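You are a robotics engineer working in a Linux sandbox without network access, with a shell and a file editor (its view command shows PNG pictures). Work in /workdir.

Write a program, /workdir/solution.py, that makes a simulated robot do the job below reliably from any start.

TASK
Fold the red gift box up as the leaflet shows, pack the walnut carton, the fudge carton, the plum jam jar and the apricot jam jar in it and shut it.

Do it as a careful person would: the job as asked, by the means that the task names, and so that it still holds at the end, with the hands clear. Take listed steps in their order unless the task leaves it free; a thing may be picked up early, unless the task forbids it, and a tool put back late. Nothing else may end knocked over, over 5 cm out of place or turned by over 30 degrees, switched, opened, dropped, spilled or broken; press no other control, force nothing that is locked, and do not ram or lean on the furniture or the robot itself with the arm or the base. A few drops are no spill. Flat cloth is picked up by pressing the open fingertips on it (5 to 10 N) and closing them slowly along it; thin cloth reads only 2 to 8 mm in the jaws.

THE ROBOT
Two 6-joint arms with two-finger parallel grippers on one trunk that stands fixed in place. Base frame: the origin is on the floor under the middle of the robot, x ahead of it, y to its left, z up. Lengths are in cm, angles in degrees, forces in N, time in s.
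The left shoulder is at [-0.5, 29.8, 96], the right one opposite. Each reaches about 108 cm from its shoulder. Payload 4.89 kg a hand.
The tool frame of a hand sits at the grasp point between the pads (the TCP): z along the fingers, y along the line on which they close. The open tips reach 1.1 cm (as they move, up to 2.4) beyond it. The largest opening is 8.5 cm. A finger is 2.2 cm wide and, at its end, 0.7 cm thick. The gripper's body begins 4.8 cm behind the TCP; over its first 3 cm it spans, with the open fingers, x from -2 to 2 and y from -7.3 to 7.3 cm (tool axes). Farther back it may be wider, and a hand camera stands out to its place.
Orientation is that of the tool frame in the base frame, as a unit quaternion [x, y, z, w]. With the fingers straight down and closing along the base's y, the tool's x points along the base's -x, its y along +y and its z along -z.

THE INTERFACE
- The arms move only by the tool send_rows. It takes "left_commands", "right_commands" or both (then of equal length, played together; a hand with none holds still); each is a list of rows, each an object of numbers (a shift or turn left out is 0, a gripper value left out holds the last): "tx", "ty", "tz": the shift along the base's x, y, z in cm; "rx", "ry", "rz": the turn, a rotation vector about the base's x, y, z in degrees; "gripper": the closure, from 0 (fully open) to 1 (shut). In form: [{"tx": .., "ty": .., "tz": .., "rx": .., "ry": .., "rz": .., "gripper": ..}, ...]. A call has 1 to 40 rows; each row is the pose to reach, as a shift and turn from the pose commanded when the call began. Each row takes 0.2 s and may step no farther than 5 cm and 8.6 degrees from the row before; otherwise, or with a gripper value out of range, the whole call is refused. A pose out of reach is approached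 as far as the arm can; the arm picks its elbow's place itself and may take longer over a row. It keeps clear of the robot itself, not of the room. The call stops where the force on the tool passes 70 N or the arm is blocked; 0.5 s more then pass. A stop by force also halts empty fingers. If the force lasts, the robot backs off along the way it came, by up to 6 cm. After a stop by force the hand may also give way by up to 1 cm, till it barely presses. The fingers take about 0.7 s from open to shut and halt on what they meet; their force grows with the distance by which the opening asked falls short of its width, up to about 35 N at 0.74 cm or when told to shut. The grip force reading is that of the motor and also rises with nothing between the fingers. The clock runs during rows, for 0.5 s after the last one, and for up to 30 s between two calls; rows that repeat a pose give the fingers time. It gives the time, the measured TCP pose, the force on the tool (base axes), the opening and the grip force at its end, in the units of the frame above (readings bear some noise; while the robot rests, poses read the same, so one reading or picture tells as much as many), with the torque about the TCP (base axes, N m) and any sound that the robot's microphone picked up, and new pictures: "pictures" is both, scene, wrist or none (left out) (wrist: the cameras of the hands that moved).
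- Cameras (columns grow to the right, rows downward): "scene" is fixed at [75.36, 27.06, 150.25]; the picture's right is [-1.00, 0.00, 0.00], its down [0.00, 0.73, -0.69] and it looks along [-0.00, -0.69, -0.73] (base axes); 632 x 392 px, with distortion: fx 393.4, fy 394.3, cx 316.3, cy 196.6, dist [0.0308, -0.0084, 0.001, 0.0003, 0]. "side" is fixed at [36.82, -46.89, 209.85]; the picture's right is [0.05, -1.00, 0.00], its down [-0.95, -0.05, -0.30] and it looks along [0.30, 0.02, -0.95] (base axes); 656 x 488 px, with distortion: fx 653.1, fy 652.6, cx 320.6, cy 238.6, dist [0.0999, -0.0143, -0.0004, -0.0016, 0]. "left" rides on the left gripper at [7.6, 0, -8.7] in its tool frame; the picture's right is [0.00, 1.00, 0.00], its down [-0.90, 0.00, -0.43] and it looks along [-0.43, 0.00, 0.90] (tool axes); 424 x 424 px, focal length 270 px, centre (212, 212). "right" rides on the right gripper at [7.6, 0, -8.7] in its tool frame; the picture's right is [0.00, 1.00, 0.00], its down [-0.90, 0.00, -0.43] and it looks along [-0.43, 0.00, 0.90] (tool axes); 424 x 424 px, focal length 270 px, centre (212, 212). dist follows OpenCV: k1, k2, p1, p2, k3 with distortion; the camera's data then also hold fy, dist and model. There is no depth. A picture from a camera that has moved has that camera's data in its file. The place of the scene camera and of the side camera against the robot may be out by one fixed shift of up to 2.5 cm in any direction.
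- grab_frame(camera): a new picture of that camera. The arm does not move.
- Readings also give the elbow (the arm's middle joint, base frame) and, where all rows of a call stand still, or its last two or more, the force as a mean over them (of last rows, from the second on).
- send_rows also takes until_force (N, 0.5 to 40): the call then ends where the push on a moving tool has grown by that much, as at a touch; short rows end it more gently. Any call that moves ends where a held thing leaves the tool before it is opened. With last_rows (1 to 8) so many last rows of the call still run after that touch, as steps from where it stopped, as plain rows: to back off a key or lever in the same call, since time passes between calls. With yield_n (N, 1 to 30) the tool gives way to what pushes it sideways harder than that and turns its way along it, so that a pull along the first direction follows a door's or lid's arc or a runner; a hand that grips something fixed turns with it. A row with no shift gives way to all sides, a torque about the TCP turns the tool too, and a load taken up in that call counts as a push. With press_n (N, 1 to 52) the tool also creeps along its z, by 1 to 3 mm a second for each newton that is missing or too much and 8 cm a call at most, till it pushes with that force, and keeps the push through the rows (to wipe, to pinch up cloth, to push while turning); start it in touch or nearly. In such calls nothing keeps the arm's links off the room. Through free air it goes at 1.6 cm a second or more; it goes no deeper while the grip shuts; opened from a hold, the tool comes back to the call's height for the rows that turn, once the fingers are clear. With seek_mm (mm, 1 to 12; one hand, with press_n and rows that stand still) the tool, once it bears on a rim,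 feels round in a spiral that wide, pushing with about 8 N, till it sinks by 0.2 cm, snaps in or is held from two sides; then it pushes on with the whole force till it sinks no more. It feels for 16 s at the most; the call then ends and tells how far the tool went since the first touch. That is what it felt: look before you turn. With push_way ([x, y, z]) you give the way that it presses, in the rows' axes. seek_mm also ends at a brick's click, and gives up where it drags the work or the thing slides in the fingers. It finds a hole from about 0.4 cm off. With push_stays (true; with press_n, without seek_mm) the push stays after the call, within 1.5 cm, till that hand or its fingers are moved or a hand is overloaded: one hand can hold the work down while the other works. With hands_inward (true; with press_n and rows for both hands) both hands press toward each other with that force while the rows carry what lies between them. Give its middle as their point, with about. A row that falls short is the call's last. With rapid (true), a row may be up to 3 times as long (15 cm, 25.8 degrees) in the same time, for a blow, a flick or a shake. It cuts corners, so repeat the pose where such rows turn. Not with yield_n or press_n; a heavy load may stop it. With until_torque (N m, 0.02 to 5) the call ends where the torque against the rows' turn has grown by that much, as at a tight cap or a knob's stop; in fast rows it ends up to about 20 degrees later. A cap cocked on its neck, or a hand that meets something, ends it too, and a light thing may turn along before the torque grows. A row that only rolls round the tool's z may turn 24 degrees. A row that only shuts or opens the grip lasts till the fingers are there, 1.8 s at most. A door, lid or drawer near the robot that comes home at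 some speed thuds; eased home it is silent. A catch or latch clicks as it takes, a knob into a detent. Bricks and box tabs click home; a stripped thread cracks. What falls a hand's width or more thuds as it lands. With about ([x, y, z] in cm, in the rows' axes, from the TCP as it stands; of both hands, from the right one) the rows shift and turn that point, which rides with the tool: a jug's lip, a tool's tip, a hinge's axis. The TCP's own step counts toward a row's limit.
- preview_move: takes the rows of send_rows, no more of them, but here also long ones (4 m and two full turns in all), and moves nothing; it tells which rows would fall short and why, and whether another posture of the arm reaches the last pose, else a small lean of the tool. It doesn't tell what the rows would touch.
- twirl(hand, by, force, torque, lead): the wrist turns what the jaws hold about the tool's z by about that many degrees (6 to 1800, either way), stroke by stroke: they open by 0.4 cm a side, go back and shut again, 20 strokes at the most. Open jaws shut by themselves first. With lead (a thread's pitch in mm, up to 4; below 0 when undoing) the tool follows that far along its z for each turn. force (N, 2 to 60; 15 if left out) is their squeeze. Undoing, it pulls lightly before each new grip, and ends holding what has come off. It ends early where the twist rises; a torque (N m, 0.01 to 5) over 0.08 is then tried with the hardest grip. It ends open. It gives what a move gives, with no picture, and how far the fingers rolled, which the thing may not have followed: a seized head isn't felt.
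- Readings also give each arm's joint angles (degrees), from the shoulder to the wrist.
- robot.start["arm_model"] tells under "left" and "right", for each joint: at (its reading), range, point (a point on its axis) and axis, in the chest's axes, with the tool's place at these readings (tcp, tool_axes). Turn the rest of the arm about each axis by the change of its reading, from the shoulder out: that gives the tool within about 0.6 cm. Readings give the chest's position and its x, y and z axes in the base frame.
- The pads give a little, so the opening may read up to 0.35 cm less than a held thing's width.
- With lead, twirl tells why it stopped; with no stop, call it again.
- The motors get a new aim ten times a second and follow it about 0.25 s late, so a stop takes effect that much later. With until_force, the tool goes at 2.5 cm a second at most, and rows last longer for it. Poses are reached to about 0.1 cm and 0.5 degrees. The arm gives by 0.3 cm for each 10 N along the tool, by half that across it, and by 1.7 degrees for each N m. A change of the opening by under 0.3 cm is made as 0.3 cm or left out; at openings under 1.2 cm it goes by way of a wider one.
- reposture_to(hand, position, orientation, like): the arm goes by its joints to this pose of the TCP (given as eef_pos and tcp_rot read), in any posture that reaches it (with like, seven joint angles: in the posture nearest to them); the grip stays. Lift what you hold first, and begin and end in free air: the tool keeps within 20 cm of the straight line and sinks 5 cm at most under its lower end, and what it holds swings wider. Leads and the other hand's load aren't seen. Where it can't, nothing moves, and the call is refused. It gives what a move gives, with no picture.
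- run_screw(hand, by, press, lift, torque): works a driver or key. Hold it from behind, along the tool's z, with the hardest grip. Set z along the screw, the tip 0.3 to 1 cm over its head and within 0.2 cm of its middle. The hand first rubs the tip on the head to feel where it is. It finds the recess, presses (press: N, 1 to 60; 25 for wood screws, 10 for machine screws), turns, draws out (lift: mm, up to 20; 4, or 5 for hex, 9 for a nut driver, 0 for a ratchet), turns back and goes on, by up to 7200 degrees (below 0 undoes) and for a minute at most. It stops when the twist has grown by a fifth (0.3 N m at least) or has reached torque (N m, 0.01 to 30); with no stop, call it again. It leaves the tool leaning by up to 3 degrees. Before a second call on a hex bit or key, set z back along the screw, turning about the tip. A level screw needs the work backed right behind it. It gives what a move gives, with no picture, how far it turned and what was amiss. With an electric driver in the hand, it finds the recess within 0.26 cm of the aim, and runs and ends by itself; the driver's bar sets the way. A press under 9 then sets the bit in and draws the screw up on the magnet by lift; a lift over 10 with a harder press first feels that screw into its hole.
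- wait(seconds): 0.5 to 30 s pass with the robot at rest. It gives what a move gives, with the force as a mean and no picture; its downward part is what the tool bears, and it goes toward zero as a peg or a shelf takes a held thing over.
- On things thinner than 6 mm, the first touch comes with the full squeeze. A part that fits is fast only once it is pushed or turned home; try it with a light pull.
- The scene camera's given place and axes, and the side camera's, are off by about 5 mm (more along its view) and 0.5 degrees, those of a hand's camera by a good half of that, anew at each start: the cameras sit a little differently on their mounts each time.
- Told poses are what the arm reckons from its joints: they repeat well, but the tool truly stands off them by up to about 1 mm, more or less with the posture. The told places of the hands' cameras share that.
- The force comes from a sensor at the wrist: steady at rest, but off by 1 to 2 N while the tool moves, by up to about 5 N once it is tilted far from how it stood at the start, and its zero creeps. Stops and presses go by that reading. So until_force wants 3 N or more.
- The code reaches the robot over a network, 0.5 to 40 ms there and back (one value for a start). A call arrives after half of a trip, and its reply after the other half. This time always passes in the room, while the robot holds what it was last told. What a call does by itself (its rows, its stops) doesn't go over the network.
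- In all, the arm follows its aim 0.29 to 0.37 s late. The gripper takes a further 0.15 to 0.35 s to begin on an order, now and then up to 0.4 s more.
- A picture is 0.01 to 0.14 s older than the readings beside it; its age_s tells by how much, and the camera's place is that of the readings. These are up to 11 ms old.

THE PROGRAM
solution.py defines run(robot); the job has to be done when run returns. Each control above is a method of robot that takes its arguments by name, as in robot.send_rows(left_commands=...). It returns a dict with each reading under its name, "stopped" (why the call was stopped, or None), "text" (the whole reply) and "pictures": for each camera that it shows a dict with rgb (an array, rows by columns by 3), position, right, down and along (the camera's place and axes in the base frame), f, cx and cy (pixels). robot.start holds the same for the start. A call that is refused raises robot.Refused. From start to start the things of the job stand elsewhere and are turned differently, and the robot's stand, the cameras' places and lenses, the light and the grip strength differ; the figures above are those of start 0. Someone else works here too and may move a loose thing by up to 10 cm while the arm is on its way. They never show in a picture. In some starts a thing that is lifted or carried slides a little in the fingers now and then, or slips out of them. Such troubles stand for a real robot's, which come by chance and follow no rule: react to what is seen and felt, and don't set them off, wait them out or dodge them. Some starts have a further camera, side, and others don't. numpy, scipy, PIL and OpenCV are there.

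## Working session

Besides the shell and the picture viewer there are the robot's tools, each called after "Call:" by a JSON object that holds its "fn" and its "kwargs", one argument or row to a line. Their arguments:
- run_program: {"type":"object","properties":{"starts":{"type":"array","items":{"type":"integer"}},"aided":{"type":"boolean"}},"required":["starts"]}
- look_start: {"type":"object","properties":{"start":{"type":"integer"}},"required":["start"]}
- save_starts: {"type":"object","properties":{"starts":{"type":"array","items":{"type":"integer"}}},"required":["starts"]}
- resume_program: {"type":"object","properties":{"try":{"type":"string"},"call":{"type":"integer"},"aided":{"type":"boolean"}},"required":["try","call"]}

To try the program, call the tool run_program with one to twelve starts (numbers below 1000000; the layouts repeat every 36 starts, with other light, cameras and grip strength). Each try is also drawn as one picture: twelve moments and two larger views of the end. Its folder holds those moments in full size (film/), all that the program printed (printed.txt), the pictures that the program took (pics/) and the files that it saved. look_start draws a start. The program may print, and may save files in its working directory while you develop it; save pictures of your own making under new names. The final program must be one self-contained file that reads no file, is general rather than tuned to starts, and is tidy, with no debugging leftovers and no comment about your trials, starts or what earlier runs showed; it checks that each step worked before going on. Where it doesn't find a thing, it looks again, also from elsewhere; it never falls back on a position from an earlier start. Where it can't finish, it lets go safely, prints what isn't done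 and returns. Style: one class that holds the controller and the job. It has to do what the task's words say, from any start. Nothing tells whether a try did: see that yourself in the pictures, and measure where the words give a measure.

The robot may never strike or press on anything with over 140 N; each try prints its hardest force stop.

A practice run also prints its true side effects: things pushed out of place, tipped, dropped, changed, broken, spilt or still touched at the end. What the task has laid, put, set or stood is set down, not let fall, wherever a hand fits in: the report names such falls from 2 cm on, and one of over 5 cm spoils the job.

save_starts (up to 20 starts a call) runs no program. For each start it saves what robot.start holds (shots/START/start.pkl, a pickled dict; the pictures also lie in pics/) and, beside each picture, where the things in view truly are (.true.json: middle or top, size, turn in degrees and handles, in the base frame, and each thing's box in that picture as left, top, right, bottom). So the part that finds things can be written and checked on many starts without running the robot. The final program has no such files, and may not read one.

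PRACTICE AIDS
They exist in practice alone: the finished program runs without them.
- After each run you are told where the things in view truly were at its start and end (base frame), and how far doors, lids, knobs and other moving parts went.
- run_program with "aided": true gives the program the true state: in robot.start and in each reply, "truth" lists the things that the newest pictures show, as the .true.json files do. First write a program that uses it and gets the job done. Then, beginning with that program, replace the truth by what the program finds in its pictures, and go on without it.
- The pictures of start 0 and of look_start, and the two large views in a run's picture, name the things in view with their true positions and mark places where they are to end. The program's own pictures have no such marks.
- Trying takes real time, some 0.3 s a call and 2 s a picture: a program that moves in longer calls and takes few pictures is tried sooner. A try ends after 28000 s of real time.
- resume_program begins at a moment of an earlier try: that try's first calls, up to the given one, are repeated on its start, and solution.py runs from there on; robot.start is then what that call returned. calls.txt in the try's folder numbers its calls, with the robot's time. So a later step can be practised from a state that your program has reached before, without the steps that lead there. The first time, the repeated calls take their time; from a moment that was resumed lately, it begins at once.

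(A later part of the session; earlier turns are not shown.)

Call:
{"fn": "run_program", "kwargs": {
  "starts": [200,201,202,203,204,205,206,207,208,209,210,211]
}}

```text
start 200: the program ran to its end; ended at 1008 s after 552 calls; force stops 1, the hardest at 70 N; side effects: none; picture: runs/063_start200/film.png
truly, at the start (base frame, cm): red gift box middle [78.1, -25.3, 74.1], turned -96.0 degrees; walnut carton middle [97.3, -6.0, 75.1], turned -95.0 degrees; red gift box inside top [78.5, -25.3, 74.3], turned -96.0 degrees; fudge carton middle [86.6, -59.4, 75.1], turned -64.0 degrees; plum jam jar middle [65.4, -9.8, 76.0], turned -66.0 degrees; apricot jam jar middle [66.8, -53.8, 76.0], turned -69.0 degrees; jar lid middle [72.5, 12.0, 75.3], turned 0.0 degrees; airlock cap middle [83.5, 8.5, 74.8], turned 0.0 degrees; red gift box left front ear middle [70.1, -12.1, 74.1], turned to -0.0 degrees (shut 90.0, open 0.0); airlock float middle [83.5, 15.5, 75.7], turned 0.0 degrees; red gift box left inner wall middle [80.2, -5.0, 74.1], turned to 0.0 degrees (shut 90.0, open 0.0); sauerkraut jar middle [77.5, 27.0, 80.2], turned -90.0 degrees; red gift box left wall top middle [79.8, -8.5, 74.1], turned to 0.0 degrees (shut 90.0, open 0.0); red gift box left outer wall middle [79.5, -12.2, 74.1], turned to 0.0 degrees (shut 90.0, open 0.0); red gift box right front ear middle [67.6, -36.5, 74.1], turned to -0.0 degrees (shut 90.0, open 0.0); red gift box right inner wall middle [76.1, -45.5, 74.1], turned to 0.0 degrees (shut 90.0, open 0.0)
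truly, at the end (base frame, cm): red gift box middle [73.0, -22.1, 74.1], turned -91.0 degrees; walnut carton middle [73.0, -16.9, 75.4], turned -90.0 degrees; red gift box inside top [73.4, -22.1, 74.3], turned -91.0 degrees; fudge carton middle [73.2, -27.5, 75.4], turned -91.0 degrees; plum jam jar middle [76.0, -22.2, 76.3], turned -94.0 degrees; apricot jam jar middle [70.8, -22.1, 76.3], turned -70.0 degrees; red gift box right wall top middle [72.8, -31.6, 80.8], turned to 90.2 degrees (shut 90.0, open 0.0); jar lid middle [72.5, 12.0, 75.3], turned 0.0 degrees; red gift box right front ear middle [69.4, -31.6, 77.4], turned to 89.5 degrees (shut 90.0, open 0.0); red gift box right outer wall middle [72.8, -32.0, 77.5], turned to 89.6 degrees (shut 90.0, open 0.0); red gift box right lid wing middle [72.9, -30.9, 78.1], turned to 89.1 degrees (shut 90.0, open 0.0); red gift box right inner wall middle [72.8, -31.3, 77.5], turned to 89.2 degrees (shut 90.0, open 0.0); red gift box right back ear middle [76.2, -31.7, 77.3], turned to 89.6 degrees (shut 90.0, open 0.0); red gift box lid middle [73.0, -22.1, 80.5], turned to 91.1 degrees (shut 90.0, open 0.0); red gift box front wall middle [66.8, -22.0, 77.4], turned to 89.3 degrees (shut 90.0, open 0.0); red gift box tuck flap middle [67.1, -22.0, 77.3], turned to 88.5 degrees (shut 90.0, open 0.0)
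truly, parts that move: red gift box left front ear turns from 90 (shut) to 0 (open) degrees: -0 at the start, -0 to 111 on the way, 89.5 at the end; red gift box left inner wall turns from 90 (shut) to 0 (open) degrees: 0 at the start, -0.1 to 100.8 on the way, 85.7 at the end; red gift box left wall top turns from 90 (shut) to 0 (open) degrees: 0 at the start, -0.1 to 99.3 on the way, 94.7 at the end; red gift box left outer wall turns from 90 (shut) to 0 (open) degrees: 0 at the start, -0.1 to 102.9 on the way, 89.6 at the end; red gift box right front ear turns from 90 (shut) to 0 (open) degrees: -0 at the start, -0 to 111 on the way, 89.5 at the end; red gift box right inner wall turns from 90 (shut) to 0 (open) degrees: 0 at the start, -0.1 to 117.7 on the way, 89.2 at the end; red gift box front wall turns from 90 (shut) to 0 (open) degrees: 0 at the start, 0 to 104.5 on the way, 89.3 at the end; red gift box left back ear turns from 90 (shut) to 0 (open) degrees: 0 at the start, 0 to 108.6 on the way, 89.6 at the end
#77 !! lift_front_wall the arm met something
The gift box is folded, packed and shut.

start 201: the program ran to its end; ended at 995 s after 568 calls; force stops 0; side effects: none; picture: runs/063_start201/film.png
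truly, at the start (base frame, cm): red gift box middle [73.3, -30.6, 74.1], turned -79.0 degrees; walnut carton middle [87.3, -6.7, 75.1], turned -71.0 degrees; red gift box inside top [73.7, -30.6, 74.3], turned -79.0 degrees; fudge carton middle [91.9, -52.4, 75.1], turned -79.0 degrees; plum jam jar middle [82.4, 1.5, 76.0], turned -117.0 degrees; apricot jam jar middle [68.4, -55.9, 76.0], turned -74.0 degrees; red gift box right front ear middle [66.4, -44.4, 74.1], turned to -0.0 degrees (shut 90.0, open 0.0); red gift box front wall middle [64.0, -32.4, 74.1], turned to 0.0 degrees (shut 90.0, open 0.0); red gift box left inner wall middle [69.5, -10.6, 74.1], turned to 0.0 degrees (shut 90.0, open 0.0); red gift box right outer wall middle [75.7, -43.6, 74.1], turned to 0.0 degrees (shut 90.0, open 0.0); red gift box left wall top middle [70.2, -14.1, 74.1], turned to 0.0 degrees (shut 90.0, open 0.0); red gift box right wall top middle [76.4, -47.1, 74.1], turned to 0.0 degrees (shut 90.0, open 0.0); red gift box left front ear middle [61.9, -20.3, 74.1], turned to -0.0 degrees (shut 90.0, open 0.0); jar lid middle [72.5, 12.0, 75.3], turned 0.0 degrees; red gift box right inner wall middle [77.0, -50.7, 74.1], turned to 0.0 degrees (shut 90.0, open 0.0); red gift box left outer wall middle [70.9, -17.7, 74.1], turned to 0.0 degrees (shut 90.0, open 0.0)
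truly, at the end (base frame, cm): red gift box middle [73.2, -22.0, 74.1], turned -90.0 degrees; walnut carton middle [73.4, -16.7, 75.4], turned -89.0 degrees; red gift box inside top [73.6, -22.0, 74.3], turned -90.0 degrees; fudge carton middle [73.8, -27.4, 75.4], turned -91.0 degrees; plum jam jar middle [76.4, -22.0, 76.3], turned -146.0 degrees; apricot jam jar middle [71.1, -22.0, 76.3], turned -85.0 degrees; jar lid middle [72.5, 12.0, 75.3], turned 0.0 degrees; red gift box right wall top middle [73.2, -31.5, 80.8], turned to 90.3 degrees (shut 90.0, open 0.0); red gift box right front ear middle [69.8, -31.5, 77.4], turned to 89.5 degrees (shut 90.0, open 0.0); red gift box right outer wall middle [73.2, -31.8, 77.5], turned to 89.6 degrees (shut 90.0, open 0.0); red gift box right lid wing middle [73.3, -30.7, 78.1], turned to 89.1 degrees (shut 90.0, open 0.0); red gift box right inner wall middle [73.2, -31.1, 77.5], turned to 89.1 degrees (shut 90.0, open 0.0); red gift box right back ear middle [76.6, -31.5, 77.3], turned to 89.6 degrees (shut 90.0, open 0.0); airlock float middle [83.5, 15.5, 75.7], turned 0.0 degrees; red gift box lid middle [73.3, -22.0, 80.5], turned to 91.1 degrees (shut 90.0, open 0.0); red gift box front wall middle [67.0, -22.0, 77.4], turned to 89.3 degrees (shut 90.0, open 0.0)
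truly, parts that move: red gift box right front ear turns from 90 (shut) to 0 (open) degrees: -0 at the start, -0 to 110.9 on the way, 89.5 at the end; red gift box front wall turns from 90 (shut) to 0 (open) degrees: 0 at the start, 0 to 104.7 on the way, 89.3 at the end; red gift box left inner wall turns from 90 (shut) to 0 (open) degrees: 0 at the start, 0 to 110 on the way, 88.8 at the end; red gift box right outer wall turns from 90 (shut) to 0 (open) degrees: 0 at the start, -0.1 to 102.5 on the way, 89.6 at the end; red gift box left wall top turns from 90 (shut) to 0 (open) degrees: 0 at the start, -0.1 to 99.1 on the way, 91.5 at the end; red gift box right wall top turns from 90 (shut) to 0 (open) degrees: 0 at the start, -0.1 to 93.1 on the way, 90.3 at the end; red gift box left front ear turns from 90 (shut) to 0 (open) degrees: -0 at the start, -0 to 108.4 on the way, 89.5 at the end; red gift box right inner wall turns from 90 (shut) to 0 (open) degrees: 0 at the start, 0 to 110.3 on the way, 89.1 at the end
#471 !! lift_in apricot jam jar the load slipped out of the fingers
The gift box is folded, packed and shut.

start 202: the program ran to its end; ended at 80 s after 51 calls; force stops 0; side effects: none; picture: runs/063_start202/film.png
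truly, at the start (base frame, cm): red gift box middle [79.2, -33.7, 74.1], turned -93.0 degrees; walnut carton middle [98.5, -11.5, 75.1], turned -66.0 degrees; red gift box inside top [79.6, -33.7, 74.3], turned -93.0 degrees; fudge carton middle [90.4, -53.7, 75.1], turned -68.0 degrees; plum jam jar middle [70.7, 1.0, 76.0], turned -127.0 degrees; apricot jam jar middle [68.3, -59.4, 76.0], turned -78.0 degrees; jar lid middle [72.5, 12.0, 75.3], turned 0.0 degrees; airlock cap middle [83.5, 8.5, 74.8], turned 0.0 degrees; airlock float middle [83.5, 15.5, 75.7], turned 0.0 degrees; sauerkraut jar middle [77.5, 27.0, 80.2], turned -90.0 degrees; red gift box left inner wall middle [80.2, -13.4, 74.1], turned to 0.0 degrees (shut 90.0, open 0.0); red gift box right front ear middle [69.2, -45.5, 74.1], turned to -0.0 degrees (shut 90.0, open 0.0); red gift box left front ear middle [70.5, -21.0, 74.1], turned to -0.0 degrees (shut 90.0, open 0.0); red gift box left wall top middle [80.0, -17.0, 74.1], turned to 0.0 degrees (shut 90.0, open 0.0); red gift box left outer wall middle [79.9, -20.6, 74.1], turned to 0.0 degrees (shut 90.0, open 0.0); red gift box right inner wall middle [78.1, -54.1, 74.1], turned to 0.0 degrees (shut 90.0, open 0.0)
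truly, at the end (base frame, cm): red gift box middle [79.2, -33.7, 74.1], turned -93.0 degrees; walnut carton middle [98.5, -11.5, 75.1], turned -66.0 degrees; red gift box inside top [79.6, -33.7, 74.3], turned -93.0 degrees; fudge carton middle [90.4, -53.7, 75.1], turned -68.0 degrees; plum jam jar middle [72.7, -6.2, 76.0], turned -123.0 degrees; apricot jam jar middle [65.2, -78.0, 76.0], turned -79.0 degrees; red gift box right front ear middle [69.2, -45.5, 74.1], turned to -0.0 degrees (shut 90.0, open 0.0); sauerkraut jar middle [77.5, 27.0, 80.2], turned -90.0 degrees; red gift box right inner wall middle [78.1, -54.1, 74.1], turned to 0.0 degrees (shut 90.0, open 0.0); jar lid middle [72.5, 12.0, 75.3], turned 0.0 degrees; red gift box right wall top middle [78.3, -50.5, 74.1], turned to 0.0 degrees (shut 90.0, open 0.0); red gift box right outer wall middle [78.5, -46.9, 74.1], turned to 0.0 degrees (shut 90.0, open 0.0); red gift box front wall middle [69.8, -33.2, 74.1], turned to 0.0 degrees (shut 90.0, open 0.0); airlock float middle [83.5, 15.5, 75.7], turned 0.0 degrees; red gift box right back ear middle [87.8, -46.4, 74.1], turned to 0.0 degrees (shut 90.0, open 0.0); airlock cap middle [83.5, 8.5, 74.8], turned 0.0 degrees
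truly, parts that move: red gift box left inner wall turns from 90 (shut) to 0 (open) degrees: 0 at the start, 0 to 0 on the way, 0 at the end; red gift box right front ear turns from 90 (shut) to 0 (open) degrees: -0 at the start, -0 to -0 on the way, -0 at the end; red gift box left front ear turns from 90 (shut) to 0 (open) degrees: -0 at the start, -0 to -0 on the way, -0 at the end; red gift box left wall top turns from 90 (shut) to 0 (open) degrees: 0 at the start, 0 to 0 on the way, 0 at the end; red gift box left outer wall turns from 90 (shut) to 0 (open) degrees: 0 at the start, 0 to 0 on the way, 0 at the end; red gift box right inner wall turns from 90 (shut) to 0 (open) degrees: 0 at the start, 0 to 0 on the way, 0 at the end; red gift box right wall top turns from 90 (shut) to 0 (open) degrees: 0 at the start, 0 to 0 on the way, 0 at the end; red gift box left back ear turns from 90 (shut) to 0 (open) degrees: 0 at the start, 0 to 0 on the way, 0 at the end
#35 !! put_aside plum jam jar the load slipped out of the fingers
#43 !! inspect a pose was out of reach
Stopped: a pose was out of reach. Not done: clearing the work place, folding the box up, packing, shutting the box.

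start 203: the program ran to its end; ended at 968 s after 524 calls; force stops 0; side effects: none; picture: runs/063_start203/film.png
truly, at the start (base frame, cm): red gift box middle [74.9, -33.4, 74.1], turned -89.0 degrees; walnut carton middle [89.9, -7.4, 75.1], turned -56.0 degrees; red gift box inside top [75.3, -33.4, 74.3], turned -89.0 degrees; fudge carton middle [90.1, -54.4, 75.1], turned -121.0 degrees; plum jam jar middle [72.9, -1.8, 76.0], turned -112.0 degrees; apricot jam jar middle [82.6, -64.6, 76.0], turned -104.0 degrees; red gift box right front ear middle [65.8, -45.8, 74.1], turned to -0.0 degrees (shut 90.0, open 0.0); red gift box right wall top middle [75.2, -50.2, 74.1], turned to 0.0 degrees (shut 90.0, open 0.0); red gift box right inner wall middle [75.2, -53.7, 74.1], turned to 0.0 degrees (shut 90.0, open 0.0); red gift box right outer wall middle [75.1, -46.5, 74.1], turned to 0.0 degrees (shut 90.0, open 0.0); red gift box front wall middle [65.5, -33.5, 74.1], turned to 0.0 degrees (shut 90.0, open 0.0); jar lid middle [72.5, 12.0, 75.3], turned 0.0 degrees; red gift box left inner wall middle [74.5, -13.0, 74.1], turned to 0.0 degrees (shut 90.0, open 0.0); red gift box right back ear middle [84.4, -45.5, 74.1], turned to 0.0 degrees (shut 90.0, open 0.0); red gift box left front ear middle [65.4, -21.3, 74.1], turned to -0.0 degrees (shut 90.0, open 0.0); red gift box left wall top middle [74.6, -16.6, 74.1], turned to 0.0 degrees (shut 90.0, open 0.0)
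truly, at the end (base frame, cm): red gift box middle [73.1, -21.9, 74.1], turned -90.0 degrees; red gift box inside top [73.5, -21.9, 74.3], turned -90.0 degrees; fudge carton middle [73.4, -27.1, 75.4], turned -91.0 degrees; apricot jam jar middle [70.9, -21.9, 76.3], turned -104.0 degrees; jar lid middle [72.5, 12.0, 75.3], turned 0.0 degrees; red gift box right wall top middle [73.1, -31.4, 80.7], turned to 91.6 degrees (shut 90.0, open 0.0); red gift box right front ear middle [69.7, -31.4, 77.4], turned to 89.5 degrees (shut 90.0, open 0.0); red gift box right outer wall middle [73.1, -31.7, 77.5], turned to 89.6 degrees (shut 90.0, open 0.0); red gift box right lid wing middle [73.2, -30.6, 78.1], turned to 89.1 degrees (shut 90.0, open 0.0); red gift box right inner wall middle [73.1, -31.0, 77.5], turned to 87.8 degrees (shut 90.0, open 0.0); red gift box right back ear middle [76.5, -31.4, 77.3], turned to 89.6 degrees (shut 90.0, open 0.0); red gift box lid middle [73.2, -21.9, 80.5], turned to 91.1 degrees (shut 90.0, open 0.0); red gift box front wall middle [67.0, -21.8, 77.4], turned to 89.3 degrees (shut 90.0, open 0.0); red gift box tuck flap middle [67.3, -21.8, 77.3], turned to 88.5 degrees (shut 90.0, open 0.0); airlock cap middle [83.5, 8.5, 74.8], turned 0.0 degrees
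truly, parts that move: red gift box right front ear turns from 90 (shut) to 0 (open) degrees: -0 at the start, -0 to 111.3 on the way, 89.5 at the end; red gift box right wall top turns from 90 (shut) to 0 (open) degrees: 0 at the start, -0.1 to 99.4 on the way, 91.6 at the end; red gift box right inner wall turns from 90 (shut) to 0 (open) degrees: 0 at the start, 0 to 107.4 on the way, 87.8 at the end; red gift box right outer wall turns from 90 (shut) to 0 (open) degrees: 0 at the start, -0.1 to 102.9 on the way, 89.6 at the end; red gift box front wall turns from 90 (shut) to 0 (open) degrees: 0 at the start, 0 to 104.2 on the way, 89.3 at the end; red gift box left inner wall turns from 90 (shut) to 0 (open) degrees: 0 at the start, -0.1 to 108.6 on the way, 85.8 at the end; red gift box right back ear turns from 90 (shut) to 0 (open) degrees: 0 at the start, 0 to 110 on the way, 89.6 at the end; red gift box left front ear turns from 90 (shut) to 0 (open) degrees: -0 at the start, -0 to 110.1 on the way, 89.5 at the end
The gift box is folded, packed and shut.

start 204: the program ran to its end; ended at 971 s after 524 calls; force stops 0; side effects: none; picture: runs/063_start204/film.png
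truly, at the start (base frame, cm): red gift box middle [74.3, -27.7, 74.1], turned -82.0 degrees; walnut carton middle [98.3, -7.6, 75.1], turned -103.0 degrees; red gift box inside top [74.7, -27.6, 74.3], turned -82.0 degrees; fudge carton middle [84.5, -58.4, 75.1], turned -69.0 degrees; plum jam jar middle [80.0, 1.0, 76.0], turned -66.0 degrees; apricot jam jar middle [68.1, -57.3, 76.0], turned -72.0 degrees; red gift box left inner wall middle [71.6, -7.5, 74.1], turned to 0.0 degrees (shut 90.0, open 0.0); red gift box right front ear middle [66.7, -41.1, 74.1], turned to -0.0 degrees (shut 90.0, open 0.0); red gift box left front ear middle [63.4, -16.8, 74.1], turned to -0.0 degrees (shut 90.0, open 0.0); jar lid middle [72.5, 12.0, 75.3], turned 0.0 degrees; red gift box left wall top middle [72.1, -11.0, 74.1], turned to 0.0 degrees (shut 90.0, open 0.0); red gift box front wall middle [65.0, -28.9, 74.1], turned to 0.0 degrees (shut 90.0, open 0.0); red gift box left outer wall middle [72.6, -14.7, 74.1], turned to 0.0 degrees (shut 90.0, open 0.0); airlock cap middle [83.5, 8.5, 74.8], turned 0.0 degrees; red gift box right outer wall middle [76.1, -40.7, 74.1], turned to 0.0 degrees (shut 90.0, open 0.0); red gift box right wall top middle [76.5, -44.3, 74.1], turned to 0.0 degrees (shut 90.0, open 0.0)
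truly, at the end (base frame, cm): red gift box middle [73.2, -21.9, 74.1], turned -91.0 degrees; walnut carton middle [73.2, -16.7, 75.4], turned -90.0 degrees; red gift box inside top [73.6, -22.0, 74.3], turned -91.0 degrees; fudge carton middle [73.5, -27.2, 75.4], turned -91.0 degrees; plum jam jar middle [76.2, -22.0, 76.3], turned -96.0 degrees; apricot jam jar middle [71.0, -21.9, 76.3], turned -73.0 degrees; jar lid middle [72.5, 12.0, 75.3], turned 0.0 degrees; red gift box right wall top middle [73.1, -31.5, 80.7], turned to 91.3 degrees (shut 90.0, open 0.0); red gift box right front ear middle [69.7, -31.4, 77.4], turned to 89.5 degrees (shut 90.0, open 0.0); red gift box right outer wall middle [73.1, -31.8, 77.5], turned to 89.6 degrees (shut 90.0, open 0.0); red gift box right lid wing middle [73.2, -30.7, 78.1], turned to 89.1 degrees (shut 90.0, open 0.0); red gift box right inner wall middle [73.1, -31.1, 77.5], turned to 88.1 degrees (shut 90.0, open 0.0); red gift box right back ear middle [76.5, -31.5, 77.3], turned to 89.6 degrees (shut 90.0, open 0.0); airlock float middle [83.5, 15.5, 75.7], turned 0.0 degrees; red gift box lid middle [73.3, -21.9, 80.5], turned to 91.1 degrees (shut 90.0, open 0.0); red gift box front wall middle [67.0, -21.9, 77.4], turned to 89.3 degrees (shut 90.0, open 0.0)
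truly, parts that move: red gift box left inner wall turns from 90 (shut) to 0 (open) degrees: 0 at the start, 0 to 110.1 on the way, 85.7 at the end; red gift box right front ear turns from 90 (shut) to 0 (open) degrees: -0 at the start, -0 to 112.4 on the way, 89.5 at the end; red gift box left front ear turns from 90 (shut) to 0 (open) degrees: -0 at the start, -0 to 109.4 on the way, 89.5 at the end; red gift box left wall top turns from 90 (shut) to 0 (open) degrees: 0 at the start, -0.1 to 99.6 on the way, 94.7 at the end; red gift box front wall turns from 90 (shut) to 0 (open) degrees: 0 at the start, 0 to 105 on the way, 89.3 at the end; red gift box left outer wall turns from 90 (shut) to 0 (open) degrees: 0 at the start, -0.1 to 102.1 on the way, 89.6 at the end; red gift box right outer wall turns from 90 (shut) to 0 (open) degrees: 0 at the start, -0.1 to 103.8 on the way, 89.6 at the end; red gift box right wall top turns from 90 (shut) to 0 (open) degrees: 0 at the start, -0.1 to 99.5 on the way, 91.3 at the end
The gift box is folded, packed and shut.

start 205: the program ran to its end; ended at 998 s after 536 calls; force stops 0; side effects: none; picture: runs/063_start205/film.png
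truly, at the start (base frame, cm): red gift box middle [78.5, -27.5, 74.1], turned -95.0 degrees; walnut carton middle [93.1, -8.4, 75.1], turned -110.0 degrees; red gift box inside top [78.9, -27.6, 74.3], turned -95.0 degrees; fudge carton middle [88.7, -57.1, 75.1], turned -106.0 degrees; plum jam jar middle [90.1, 1.8, 76.0], turned -127.0 degrees; apricot jam jar middle [75.0, -65.3, 76.0], turned -70.0 degrees; jar lid middle [72.5, 12.0, 75.3], turned 0.0 degrees; red gift box left front ear middle [70.2, -14.5, 74.1], turned to -0.0 degrees (shut 90.0, open 0.0); red gift box left inner wall middle [80.2, -7.2, 74.1], turned to 0.0 degrees (shut 90.0, open 0.0); red gift box left wall top middle [79.9, -10.8, 74.1], turned to 0.0 degrees (shut 90.0, open 0.0); red gift box left outer wall middle [79.6, -14.4, 74.1], turned to 0.0 degrees (shut 90.0, open 0.0); airlock cap middle [83.5, 8.5, 74.8], turned 0.0 degrees; red gift box front wall middle [69.1, -26.7, 74.1], turned to 0.0 degrees (shut 90.0, open 0.0); airlock float middle [83.5, 15.5, 75.7], turned 0.0 degrees; sauerkraut jar middle [77.5, 27.0, 80.2], turned -90.0 degrees
truly, at the end (base frame, cm): red gift box middle [73.1, -22.1, 74.1], turned -91.0 degrees; walnut carton middle [73.3, -17.0, 75.4], turned -90.0 degrees; fudge carton middle [73.5, -27.3, 75.4], turned -91.0 degrees; plum jam jar middle [76.3, -22.2, 76.3], turned -154.0 degrees; apricot jam jar middle [71.2, -22.1, 76.3], turned -72.0 degrees; red gift box right wall top middle [73.0, -31.7, 80.8], turned to 88.7 degrees (shut 90.0, open 0.0); jar lid middle [72.5, 12.0, 75.3], turned 0.0 degrees; red gift box right front ear middle [69.5, -31.6, 77.4], turned to 89.5 degrees (shut 90.0, open 0.0); red gift box right outer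 wall middle [73.0, -32.0, 77.5], turned to 89.6 degrees (shut 90.0, open 0.0); red gift box right lid wing middle [73.0, -30.9, 78.1], turned to 89.1 degrees (shut 90.0, open 0.0); red gift box right inner wall middle [73.0, -31.3, 77.5], turned to 90.7 degrees (shut 90.0, open 0.0); red gift box right back ear middle [76.3, -31.7, 77.3], turned to 89.6 degrees (shut 90.0, open 0.0); airlock float middle [83.5, 15.5, 75.7], turned 0.0 degrees; red gift box lid middle [73.2, -22.1, 80.5], turned to 91.1 degrees (shut 90.0, open 0.0); red gift box front wall middle [66.9, -22.0, 77.4], turned to 89.3 degrees (shut 90.0, open 0.0); red gift box tuck flap middle [67.2, -22.0, 77.3], turned to 88.5 degrees (shut 90.0, open 0.0)
truly, parts that move: red gift box left front ear turns from 90 (shut) to 0 (open) degrees: -0 at the start, -0 to 110.6 on the way, 89.5 at the end; red gift box left inner wall turns from 90 (shut) to 0 (open) degrees: 0 at the start, -0.1 to 105.8 on the way, 85.9 at the end; red gift box left wall top turns from 90 (shut) to 0 (open) degrees: 0 at the start, -0.2 to 99.3 on the way, 94.5 at the end; red gift box left outer wall turns from 90 (shut) to 0 (open) degrees: 0 at the start, -0.1 to 103 on the way, 89.6 at the end; red gift box front wall turns from 90 (shut) to 0 (open) degrees: 0 at the start, 0 to 104.4 on the way, 89.3 at the end; red gift box right front ear turns from 90 (shut) to 0 (open) degrees: -0 at the start, -0 to 112.8 on the way, 89.5 at the end; red gift box right inner wall turns from 90 (shut) to 0 (open) degrees: 0 at the start, 0 to 110.4 on the way, 90.7 at the end; red gift box right wall top turns from 90 (shut) to 0 (open) degrees: 0 at the start, -0.1 to 99.2 on the way, 88.7 at the end
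The gift box is folded, packed and shut.

start 206: the program ran to its end; ended at 975 s after 557 calls; force stops 0; side effects: none; picture: runs/063_start206/film.png
truly, at the start (base frame, cm): red gift box middle [75.4, -27.5, 74.1], turned -96.0 degrees; walnut carton middle [86.7, -1.8, 75.1], turned -114.0 degrees; red gift box inside top [75.8, -27.6, 74.3], turned -96.0 degrees; fudge carton middle [85.3, -57.8, 75.1], turned -124.0 degrees; plum jam jar middle [69.1, -4.5, 76.0], turned -118.0 degrees; apricot jam jar middle [70.0, -63.9, 76.0], turned -110.0 degrees; red gift box right front ear middle [64.8, -38.7, 74.1], turned to -0.0 degrees (shut 90.0, open 0.0); red gift box right inner wall middle [73.2, -47.8, 74.1], turned to 0.0 degrees (shut 90.0, open 0.0); red gift box right wall top middle [73.6, -44.2, 74.1], turned to 0.0 degrees (shut 90.0, open 0.0); red gift box right outer wall middle [74.0, -40.6, 74.1], turned to 0.0 degrees (shut 90.0, open 0.0); red gift box left front ear middle [67.4, -14.3, 74.1], turned to -0.0 degrees (shut 90.0, open 0.0); red gift box front wall middle [66.0, -26.5, 74.1], turned to 0.0 degrees (shut 90.0, open 0.0); jar lid middle [72.5, 12.0, 75.3], turned 0.0 degrees; red gift box left inner wall middle [77.6, -7.3, 74.1], turned to 0.0 degrees (shut 90.0, open 0.0); red gift box left wall top middle [77.2, -10.8, 74.1], turned to 0.0 degrees (shut 90.0, open 0.0); red gift box left outer wall middle [76.8, -14.5, 74.1], turned to 0.0 degrees (shut 90.0, open 0.0)
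truly, at the end (base frame, cm): red gift box middle [73.3, -22.0, 74.1], turned -91.0 degrees; walnut carton middle [73.2, -16.7, 75.4], turned -90.0 degrees; red gift box inside top [73.7, -22.0, 74.3], turned -91.0 degrees; fudge carton middle [73.9, -27.3, 75.4], turned -87.0 degrees; plum jam jar middle [76.4, -22.0, 76.3], turned -147.0 degrees; apricot jam jar middle [71.1, -21.9, 76.3], turned -105.0 degrees; jar lid middle [72.5, 12.0, 75.3], turned 0.0 degrees; red gift box right wall top middle [73.2, -31.5, 80.7], turned to 90.9 degrees (shut 90.0, open 0.0); red gift box right front ear middle [69.8, -31.5, 77.4], turned to 89.5 degrees (shut 90.0, open 0.0); red gift box right outer wall middle [73.2, -31.8, 77.5], turned to 89.6 degrees (shut 90.0, open 0.0); red gift box right lid wing middle [73.3, -30.7, 78.1], turned to 89.1 degrees (shut 90.0, open 0.0); red gift box right inner wall middle [73.2, -31.1, 77.5], turned to 88.5 degrees (shut 90.0, open 0.0); red gift box right back ear middle [76.5, -31.5, 77.3], turned to 89.6 degrees (shut 90.0, open 0.0); red gift box lid middle [73.3, -22.0, 80.5], turned to 91.1 degrees (shut 90.0, open 0.0); red gift box front wall middle [67.1, -21.9, 77.4], turned to 89.2 degrees (shut 90.0, open 0.0); red gift box tuck flap middle [67.4, -21.9, 77.3], turned to 88.5 degrees (shut 90.0, open 0.0)
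truly, parts that move: red gift box right front ear turns from 90 (shut) to 0 (open) degrees: -0 at the start, -0 to 110.7 on the way, 89.5 at the end; red gift box right inner wall turns from 90 (shut) to 0 (open) degrees: 0 at the start, 0 to 118.6 on the way, 88.5 at the end; red gift box right wall top turns from 90 (shut) to 0 (open) degrees: 0 at the start, 0 to 94.4 on the way, 90.9 at the end; red gift box right outer wall turns from 90 (shut) to 0 (open) degrees: 0 at the start, -0.1 to 102.5 on the way, 89.6 at the end; red gift box left front ear turns from 90 (shut) to 0 (open) degrees: -0 at the start, -0 to 108.9 on the way, 89.5 at the end; red gift box front wall turns from 90 (shut) to 0 (open) degrees: 0 at the start, 0 to 105.3 on the way, 89.2 at the end; red gift box left inner wall turns from 90 (shut) to 0 (open) degrees: 0 at the start, -0.1 to 110.4 on the way, 85.9 at the end; red gift box left wall top turns from 90 (shut) to 0 (open) degrees: 0 at the start, -0.1 to 99.2 on the way, 94.4 at the end
The gift box is folded, packed and shut.

start 207: the program ran to its end; ended at 123 s after 94 calls; force stops 0; side effects: none; picture: runs/063_start207/film.png
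truly, at the start (base frame, cm): red gift box middle [73.6, -31.2, 74.1], turned -70.0 degrees; walnut carton middle [91.4, -7.9, 75.1], turned -100.0 degrees; red gift box inside top [74.0, -31.1, 74.3], turned -70.0 degrees; fudge carton middle [88.5, -59.0, 75.1], turned -111.0 degrees; plum jam jar middle [76.5, -1.2, 76.0], turned -120.0 degrees; apricot jam jar middle [76.9, -65.4, 76.0], turned -119.0 degrees; red gift box left inner wall middle [66.7, -12.0, 74.1], turned to 0.0 degrees (shut 90.0, open 0.0); red gift box left wall top middle [67.9, -15.4, 74.1], turned to 0.0 degrees (shut 90.0, open 0.0); jar lid middle [72.5, 12.0, 75.3], turned 0.0 degrees; red gift box left front ear middle [60.7, -22.8, 74.1], turned to -0.0 degrees (shut 90.0, open 0.0); red gift box left outer wall middle [69.2, -18.8, 74.1], turned to 0.0 degrees (shut 90.0, open 0.0); red gift box front wall middle [64.8, -34.4, 74.1], turned to 0.0 degrees (shut 90.0, open 0.0); red gift box right front ear middle [69.1, -45.9, 74.1], turned to -0.0 degrees (shut 90.0, open 0.0); red gift box left back ear middle [78.2, -16.5, 74.1], turned to 0.0 degrees (shut 90.0, open 0.0); airlock cap middle [83.5, 8.5, 74.8], turned 0.0 degrees; airlock float middle [83.5, 15.5, 75.7], turned 0.0 degrees
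truly, at the end (base frame, cm): red gift box middle [73.6, -31.2, 74.1], turned -70.0 degrees; walnut carton middle [91.4, -7.9, 75.1], turned -100.0 degrees; red gift box inside top [74.0, -31.1, 74.3], turned -70.0 degrees; fudge carton middle [88.5, -59.0, 75.1], turned -111.0 degrees; plum jam jar middle [76.8, -7.5, 76.0], turned -84.0 degrees; apricot jam jar middle [65.2, -78.0, 76.0], turned -119.0 degrees; red gift box right front ear middle [69.1, -45.9, 74.1], turned to -0.0 degrees (shut 90.0, open 0.0); sauerkraut jar middle [77.5, 27.0, 80.2], turned -90.0 degrees; jar lid middle [72.5, 12.0, 75.3], turned 0.0 degrees; red gift box front wall middle [64.8, -34.4, 74.1], turned to 0.0 degrees (shut 90.0, open 0.0); red gift box right wall top middle [79.4, -47.0, 74.1], turned to 0.0 degrees (shut 90.0, open 0.0); red gift box right inner wall middle [80.6, -50.3, 74.1], turned to 0.0 degrees (shut 90.0, open 0.0); red gift box right outer wall middle [78.1, -43.6, 74.1], turned to 0.0 degrees (shut 90.0, open 0.0); airlock float middle [83.5, 15.5, 75.7], turned 0.0 degrees; airlock cap middle [83.5, 8.5, 74.8], turned 0.0 degrees; red gift box left front ear middle [60.7, -22.8, 74.1], turned to -0.0 degrees (shut 90.0, open 0.0)
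truly, parts that move: red gift box left inner wall turns from 90 (shut) to 0 (open) degrees: 0 at the start, 0 to 0 on the way, 0 at the end; red gift box left wall top turns from 90 (shut) to 0 (open) degrees: 0 at the start, 0 to 0 on the way, 0 at the end; red gift box left front ear turns from 90 (shut) to 0 (open) degrees: -0 at the start, -0 to -0 on the way, -0 at the end; red gift box left outer wall turns from 90 (shut) to 0 (open) degrees: 0 at the start, 0 to 0 on the way, 0 at the end; red gift box front wall turns from 90 (shut) to 0 (open) degrees: 0 at the start, 0 to 0 on the way, 0 at the end; red gift box right front ear turns from 90 (shut) to 0 (open) degrees: -0 at the start, -0 to -0 on the way, -0 at the end; red gift box left back ear turns from 90 (shut) to 0 (open) degrees: 0 at the start, 0 to 0 on the way, 0 at the end; red gift box right wall top turns from 90 (shut) to 0 (open) degrees: 0 at the start, 0 to 0 on the way, 0 at the end
#35 !! put_aside plum jam jar the load slipped out of the fingers
#49 !! pick plum jam jar the plum jam jar is out of reach
#64 !! pick plum jam jar the plum jam jar is out of reach
#79 !! pick plum jam jar the plum jam jar is out of reach
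#88 !! clear_work_place could not put the plum jam jar aside: the plum jam jar is out of reach
Stopped: could not put the plum jam jar aside: the plum jam jar is out of reach. Not done: clearing the work place, folding the box up, packing, shutting the box.

start 208: the program ran to its end; ended at 1000 s after 561 calls; force stops 1, the hardest at 70 N; side effects: none; picture: runs/063_start208/film.png
truly, at the start (base frame, cm): red gift box middle [73.5, -28.6, 74.1], turned -99.0 degrees; walnut carton middle [95.0, -6.0, 75.1], turned -110.0 degrees; red gift box inside top [73.8, -28.7, 74.3], turned -99.0 degrees; fudge carton middle [83.3, -51.6, 75.1], turned -80.0 degrees; plum jam jar middle [66.5, -4.8, 76.0], turned -73.0 degrees; apricot jam jar middle [76.0, -64.4, 76.0], turned -97.0 degrees; red gift box right front ear middle [62.4, -39.3, 74.1], turned to -0.0 degrees (shut 90.0, open 0.0); jar lid middle [72.5, 12.0, 75.3], turned 0.0 degrees; red gift box right inner wall middle [70.4, -48.8, 74.1], turned to 0.0 degrees (shut 90.0, open 0.0); red gift box front wall middle [64.1, -27.2, 74.1], turned to 0.0 degrees (shut 90.0, open 0.0); red gift box right wall top middle [70.9, -45.2, 74.1], turned to 0.0 degrees (shut 90.0, open 0.0); red gift box right outer wall middle [71.5, -41.6, 74.1], turned to 0.0 degrees (shut 90.0, open 0.0); red gift box left front ear middle [66.1, -15.1, 74.1], turned to -0.0 degrees (shut 90.0, open 0.0); sauerkraut jar middle [77.5, 27.0, 80.2], turned -90.0 degrees; red gift box left inner wall middle [76.5, -8.5, 74.1], turned to 0.0 degrees (shut 90.0, open 0.0); airlock cap middle [83.5, 8.5, 74.8], turned 0.0 degrees
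truly, at the end (base frame, cm): red gift box middle [73.1, -22.0, 74.1], turned -90.0 degrees; walnut carton middle [72.9, -16.7, 75.4], turned -90.0 degrees; red gift box inside top [73.5, -22.0, 74.3], turned -90.0 degrees; fudge carton middle [73.4, -27.4, 75.4], turned -91.0 degrees; plum jam jar middle [76.1, -22.1, 76.3], turned -103.0 degrees; apricot jam jar middle [70.6, -22.0, 76.3], turned -101.0 degrees; sauerkraut jar middle [77.5, 27.0, 80.2], turned -90.0 degrees; jar lid middle [72.5, 12.0, 75.3], turned 0.0 degrees; red gift box right wall top middle [73.0, -31.5, 80.7], turned to 91.0 degrees (shut 90.0, open 0.0); red gift box right front ear middle [69.6, -31.5, 77.4], turned to 89.5 degrees (shut 90.0, open 0.0); red gift box right outer wall middle [73.0, -31.9, 77.5], turned to 89.6 degrees (shut 90.0, open 0.0); red gift box right lid wing middle [73.1, -30.8, 78.1], turned to 89.1 degrees (shut 90.0, open 0.0); red gift box right inner wall middle [73.0, -31.2, 77.5], turned to 88.4 degrees (shut 90.0, open 0.0); red gift box right back ear middle [76.4, -31.6, 77.3], turned to 89.6 degrees (shut 90.0, open 0.0); airlock body middle [81.5, 41.0, 77.7], turned 0.0 degrees; airlock float middle [83.5, 15.5, 75.7], turned 0.0 degrees
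truly, parts that move: red gift box right front ear turns from 90 (shut) to 0 (open) degrees: -0 at the start, -0 to 111.4 on the way, 89.5 at the end; red gift box right inner wall turns from 90 (shut) to 0 (open) degrees: 0 at the start, 0 to 116.1 on the way, 88.4 at the end; red gift box front wall turns from 90 (shut) to 0 (open) degrees: 0 at the start, 0 to 104.4 on the way, 89.3 at the end; red gift box right wall top turns from 90 (shut) to 0 (open) degrees: 0 at the start, 0 to 94.4 on the way, 91 at the end; red gift box right outer wall turns from 90 (shut) to 0 (open) degrees: 0 at the start, -0.1 to 102.9 on the way, 89.6 at the end; red gift box left front ear turns from 90 (shut) to 0 (open) degrees: -0 at the start, -0 to 109.1 on the way, 89.5 at the end; red gift box left inner wall turns from 90 (shut) to 0 (open) degrees: 0 at the start, -0.1 to 108.7 on the way, 85.8 at the end; red gift box right back ear turns from 90 (shut) to 0 (open) degrees: 0 at the start, 0 to 109.8 on the way, 89.6 at the end
#77 !! lift_front_wall the arm met something
The gift box is folded, packed and shut.

start 209: the program ran to its end; ended at 997 s after 534 calls; force stops 0; side effects: none; picture: runs/063_start209/film.png
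truly, at the start (base frame, cm): red gift box middle [74.9, -29.9, 74.1], turned -95.0 degrees; walnut carton middle [87.5, -5.6, 75.1], turned -71.0 degrees; red gift box inside top [75.3, -30.0, 74.3], turned -95.0 degrees; fudge carton middle [89.5, -50.6, 75.1], turned -91.0 degrees; plum jam jar middle [67.0, -6.3, 76.0], turned -89.0 degrees; apricot jam jar middle [74.1, -59.0, 76.0], turned -82.0 degrees; red gift box right front ear middle [64.5, -41.3, 74.1], turned to -0.0 degrees (shut 90.0, open 0.0); red gift box front wall middle [65.5, -29.1, 74.1], turned to 0.0 degrees (shut 90.0, open 0.0); red gift box right wall top middle [73.4, -46.6, 74.1], turned to 0.0 degrees (shut 90.0, open 0.0); red gift box right outer wall middle [73.7, -43.0, 74.1], turned to 0.0 degrees (shut 90.0, open 0.0); red gift box right inner wall middle [73.1, -50.2, 74.1], turned to 0.0 degrees (shut 90.0, open 0.0); jar lid middle [72.5, 12.0, 75.3], turned 0.0 degrees; red gift box left front ear middle [66.7, -16.9, 74.1], turned to -0.0 degrees (shut 90.0, open 0.0); red gift box right back ear middle [83.1, -42.9, 74.1], turned to 0.0 degrees (shut 90.0, open 0.0); red gift box left inner wall middle [76.7, -9.6, 74.1], turned to 0.0 degrees (shut 90.0, open 0.0); red gift box left wall top middle [76.4, -13.2, 74.1], turned to 0.0 degrees (shut 90.0, open 0.0)
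truly, at the end (base frame, cm): red gift box middle [73.2, -21.9, 74.1], turned -91.0 degrees; walnut carton middle [73.0, -16.7, 75.4], turned -89.0 degrees; red gift box inside top [73.6, -21.9, 74.3], turned -91.0 degrees; fudge carton middle [73.5, -27.1, 75.4], turned -91.0 degrees; plum jam jar middle [76.2, -21.9, 76.3], turned -118.0 degrees; apricot jam jar middle [71.1, -21.8, 76.3], turned -81.0 degrees; jar lid middle [72.5, 12.0, 75.3], turned 0.0 degrees; red gift box right wall top middle [73.1, -31.4, 80.7], turned to 91.4 degrees (shut 90.0, open 0.0); red gift box right front ear middle [69.6, -31.4, 77.4], turned to 89.5 degrees (shut 90.0, open 0.0); red gift box right outer wall middle [73.1, -31.8, 77.5], turned to 89.6 degrees (shut 90.0, open 0.0); red gift box right lid wing middle [73.1, -30.7, 78.1], turned to 89.1 degrees (shut 90.0, open 0.0); red gift box right inner wall middle [73.1, -31.1, 77.5], turned to 88.0 degrees (shut 90.0, open 0.0); red gift box right back ear middle [76.4, -31.5, 77.3], turned to 89.6 degrees (shut 90.0, open 0.0); red gift box lid middle [73.2, -21.9, 80.5], turned to 91.1 degrees (shut 90.0, open 0.0); red gift box front wall middle [67.0, -21.9, 77.4], turned to 89.2 degrees (shut 90.0, open 0.0); red gift box tuck flap middle [67.3, -21.9, 77.3], turned to 88.5 degrees (shut 90.0, open 0.0)
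truly, parts that move: red gift box right front ear turns from 90 (shut) to 0 (open) degrees: -0 at the start, -0 to 112 on the way, 89.5 at the end; red gift box front wall turns from 90 (shut) to 0 (open) degrees: 0 at the start, 0 to 104.4 on the way, 89.2 at the end; red gift box right wall top turns from 90 (shut) to 0 (open) degrees: 0 at the start, 0 to 99.5 on the way, 91.4 at the end; red gift box right outer wall turns from 90 (shut) to 0 (open) degrees: 0 at the start, -0.1 to 103.4 on the way, 89.6 at the end; red gift box right inner wall turns from 90 (shut) to 0 (open) degrees: 0 at the start, 0 to 101.2 on the way, 88 at the end; red gift box left front ear turns from 90 (shut) to 0 (open) degrees: -0 at the start, -0 to 111.3 on the way, 89.5 at the end; red gift box right back ear turns from 90 (shut) to 0 (open) degrees: 0 at the start, 0 to 110.1 on the way, 89.6 at the end; red gift box left inner wall turns from 90 (shut) to 0 (open) degrees: 0 at the start, 0 to 110.9 on the way, 87.3 at the end
The gift box is folded, packed and shut.

start 210: the program ran to its end; ended at 966 s after 546 calls; force stops 0; side effects: none; picture: runs/063_start210/film.png
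truly, at the start (base frame, cm): red gift box middle [75.3, -29.3, 74.1], turned -85.0 degrees; walnut carton middle [87.1, -2.8, 75.1], turned -92.0 degrees; red gift box inside top [75.7, -29.2, 74.3], turned -85.0 degrees; fudge carton middle [88.8, -55.7, 75.1], turned -84.0 degrees; plum jam jar middle [65.5, -0.3, 76.0], turned -74.0 degrees; apricot jam jar middle [66.2, -60.5, 76.0], turned -78.0 degrees; jar lid middle [72.5, 12.0, 75.3], turned 0.0 degrees; red gift box left inner wall middle [73.5, -9.0, 74.1], turned to 0.0 degrees (shut 90.0, open 0.0); red gift box left front ear middle [64.9, -17.9, 74.1], turned to -0.0 degrees (shut 90.0, open 0.0); red gift box left wall top middle [73.8, -12.5, 74.1], turned to 0.0 degrees (shut 90.0, open 0.0); red gift box right front ear middle [67.1, -42.3, 74.1], turned to -0.0 degrees (shut 90.0, open 0.0); sauerkraut jar middle [77.5, 27.0, 80.2], turned -90.0 degrees; airlock cap middle [83.5, 8.5, 74.8], turned 0.0 degrees; red gift box left outer wall middle [74.1, -16.2, 74.1], turned to 0.0 degrees (shut 90.0, open 0.0); airlock float middle [83.5, 15.5, 75.7], turned 0.0 degrees; red gift box front wall middle [65.9, -30.1, 74.1], turned to 0.0 degrees (shut 90.0, open 0.0)
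truly, at the end (base frame, cm): red gift box middle [73.3, -22.0, 74.1], turned -90.0 degrees; walnut carton middle [73.3, -16.8, 75.4], turned -89.0 degrees; fudge carton middle [73.6, -27.2, 75.4], turned -89.0 degrees; apricot jam jar middle [71.2, -21.9, 76.3], turned -79.0 degrees; jar lid middle [72.5, 12.0, 75.3], turned 0.0 degrees; red gift box right wall top middle [73.3, -31.5, 80.8], turned to 90.0 degrees (shut 90.0, open 0.0); red gift box right front ear middle [69.9, -31.5, 77.4], turned to 89.5 degrees (shut 90.0, open 0.0); red gift box right outer wall middle [73.3, -31.8, 77.5], turned to 89.6 degrees (shut 90.0, open 0.0); red gift box right lid wing middle [73.4, -30.7, 78.1], turned to 89.1 degrees (shut 90.0, open 0.0); red gift box right inner wall middle [73.3, -31.1, 77.5], turned to 89.3 degrees (shut 90.0, open 0.0); red gift box right back ear middle [76.6, -31.5, 77.3], turned to 89.6 degrees (shut 90.0, open 0.0); airlock float middle [83.5, 15.5, 75.7], turned 0.0 degrees; red gift box lid middle [73.4, -22.0, 80.5], turned to 91.2 degrees (shut 90.0, open 0.0); red gift box front wall middle [67.1, -22.0, 77.4], turned to 89.2 degrees (shut 90.0, open 0.0); red gift box tuck flap middle [67.4, -22.0, 77.3], turned to 88.5 degrees (shut 90.0, open 0.0); airlock cap middle [83.5, 8.5, 74.8], turned 0.0 degrees
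truly, parts that move: red gift box left inner wall turns from 90 (shut) to 0 (open) degrees: 0 at the start, -0.1 to 110.1 on the way, 85.6 at the end; red gift box left front ear turns from 90 (shut) to 0 (open) degrees: -0 at the start, -0 to 109.2 on the way, 89.5 at the end; red gift box left wall top turns from 90 (shut) to 0 (open) degrees: 0 at the start, -0.2 to 99.4 on the way, 94.8 at the end; red gift box right front ear turns from 90 (shut) to 0 (open) degrees: -0 at the start, -0 to 109.5 on the way, 89.5 at the end; red gift box left outer wall turns from 90 (shut) to 0 (open) degrees: 0 at the start, -0.1 to 101.7 on the way, 89.6 at the end; red gift box front wall turns from 90 (shut) to 0 (open) degrees: 0 at the start, 0 to 104.6 on the way, 89.2 at the end; red gift box right inner wall turns from 90 (shut) to 0 (open) degrees: 0 at the start, -0.1 to 108.8 on the way, 89.3 at the end; red gift box right wall top turns from 90 (shut) to 0 (open) degrees: 0 at the start, -0.1 to 99.4 on the way, 90 at the end
The gift box is folded, packed and shut.

start 211: the program ran to its end; ended at 983 s after 552 calls; force stops 0; side effects: none; picture: runs/063_start211/film.png
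truly, at the start (base frame, cm): red gift box middle [78.8, -30.1, 74.1], turned -86.0 degrees; walnut carton middle [99.4, -9.2, 75.1], turned -109.0 degrees; red gift box inside top [79.2, -30.1, 74.3], turned -86.0 degrees; fudge carton middle [82.4, -59.3, 75.1], turned -94.0 degrees; plum jam jar middle [67.6, -0.6, 76.0], turned -87.0 degrees; apricot jam jar middle [66.4, -61.1, 76.0], turned -80.0 degrees; jar lid middle [72.5, 12.0, 75.3], turned 0.0 degrees; red gift box right front ear middle [70.4, -43.0, 74.1], turned to -0.0 degrees (shut 90.0, open 0.0); red gift box front wall middle [69.4, -30.8, 74.1], turned to 0.0 degrees (shut 90.0, open 0.0); red gift box left inner wall middle [77.2, -9.8, 74.1], turned to 0.0 degrees (shut 90.0, open 0.0); red gift box left front ear middle [68.6, -18.6, 74.1], turned to -0.0 degrees (shut 90.0, open 0.0); sauerkraut jar middle [77.5, 27.0, 80.2], turned -90.0 degrees; airlock cap middle [83.5, 8.5, 74.8], turned 0.0 degrees; airlock float middle [83.5, 15.5, 75.7], turned 0.0 degrees; red gift box left wall top middle [77.5, -13.4, 74.1], turned to 0.0 degrees (shut 90.0, open 0.0); red gift box right outer wall middle [79.8, -43.2, 74.1], turned to 0.0 degrees (shut 90.0, open 0.0)
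truly, at the end (base frame, cm): red gift box middle [73.1, -22.1, 74.1], turned -92.0 degrees; walnut carton middle [73.1, -16.9, 75.4], turned -92.0 degrees; red gift box inside top [73.5, -22.2, 74.3], turned -92.0 degrees; fudge carton middle [73.3, -27.4, 75.4], turned -91.0 degrees; plum jam jar middle [76.2, -22.2, 76.3], turned -112.0 degrees; apricot jam jar middle [71.0, -22.0, 76.3], turned -81.0 degrees; sauerkraut jar middle [77.5, 27.0, 80.2], turned -90.0 degrees; red gift box right wall top middle [72.8, -31.7, 80.7], turned to 91.7 degrees (shut 90.0, open 0.0); jar lid middle [72.5, 12.0, 75.3], turned 0.0 degrees; red gift box right front ear middle [69.4, -31.5, 77.4], turned to 89.5 degrees (shut 90.0, open 0.0); red gift box right outer wall middle [72.8, -32.0, 77.5], turned to 89.6 degrees (shut 90.0, open 0.0); red gift box right lid wing middle [72.9, -30.9, 78.1], turned to 89.1 degrees (shut 90.0, open 0.0); red gift box right inner wall middle [72.8, -31.3, 77.5], turned to 87.7 degrees (shut 90.0, open 0.0); red gift box right back ear middle [76.2, -31.8, 77.3], turned to 89.6 degrees (shut 90.0, open 0.0); airlock float middle [83.5, 15.5, 75.7], turned 0.0 degrees; red gift box lid middle [73.2, -22.1, 80.5], turned to 91.1 degrees (shut 90.0, open 0.0)
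truly, parts that move: red gift box right front ear turns from 90 (shut) to 0 (open) degrees: -0 at the start, -0 to 111.7 on the way, 89.5 at the end; red gift box front wall turns from 90 (shut) to 0 (open) degrees: 0 at the start, 0 to 104.4 on the way, 89.2 at the end; red gift box left inner wall turns from 90 (shut) to 0 (open) degrees: 0 at the start, 0 to 106.3 on the way, 85.7 at the end; red gift box left front ear turns from 90 (shut) to 0 (open) degrees: -0 at the start, -0 to 107.8 on the way, 89.5 at the end; red gift box left wall top turns from 90 (shut) to 0 (open) degrees: 0 at the start, -0.1 to 99.5 on the way, 94.6 at the end; red gift box right outer wall turns from 90 (shut) to 0 (open) degrees: 0 at the start, -0.1 to 103 on the way, 89.6 at the end; red gift box right inner wall turns from 90 (shut) to 0 (open) degrees: 0 at the start, 0 to 110 on the way, 87.7 at the end; red gift box right wall top turns from 90 (shut) to 0 (open) degrees: 0 at the start, -0.2 to 99.5 on the way, 91.7 at the end
The gift box is folded, packed and shut.
```

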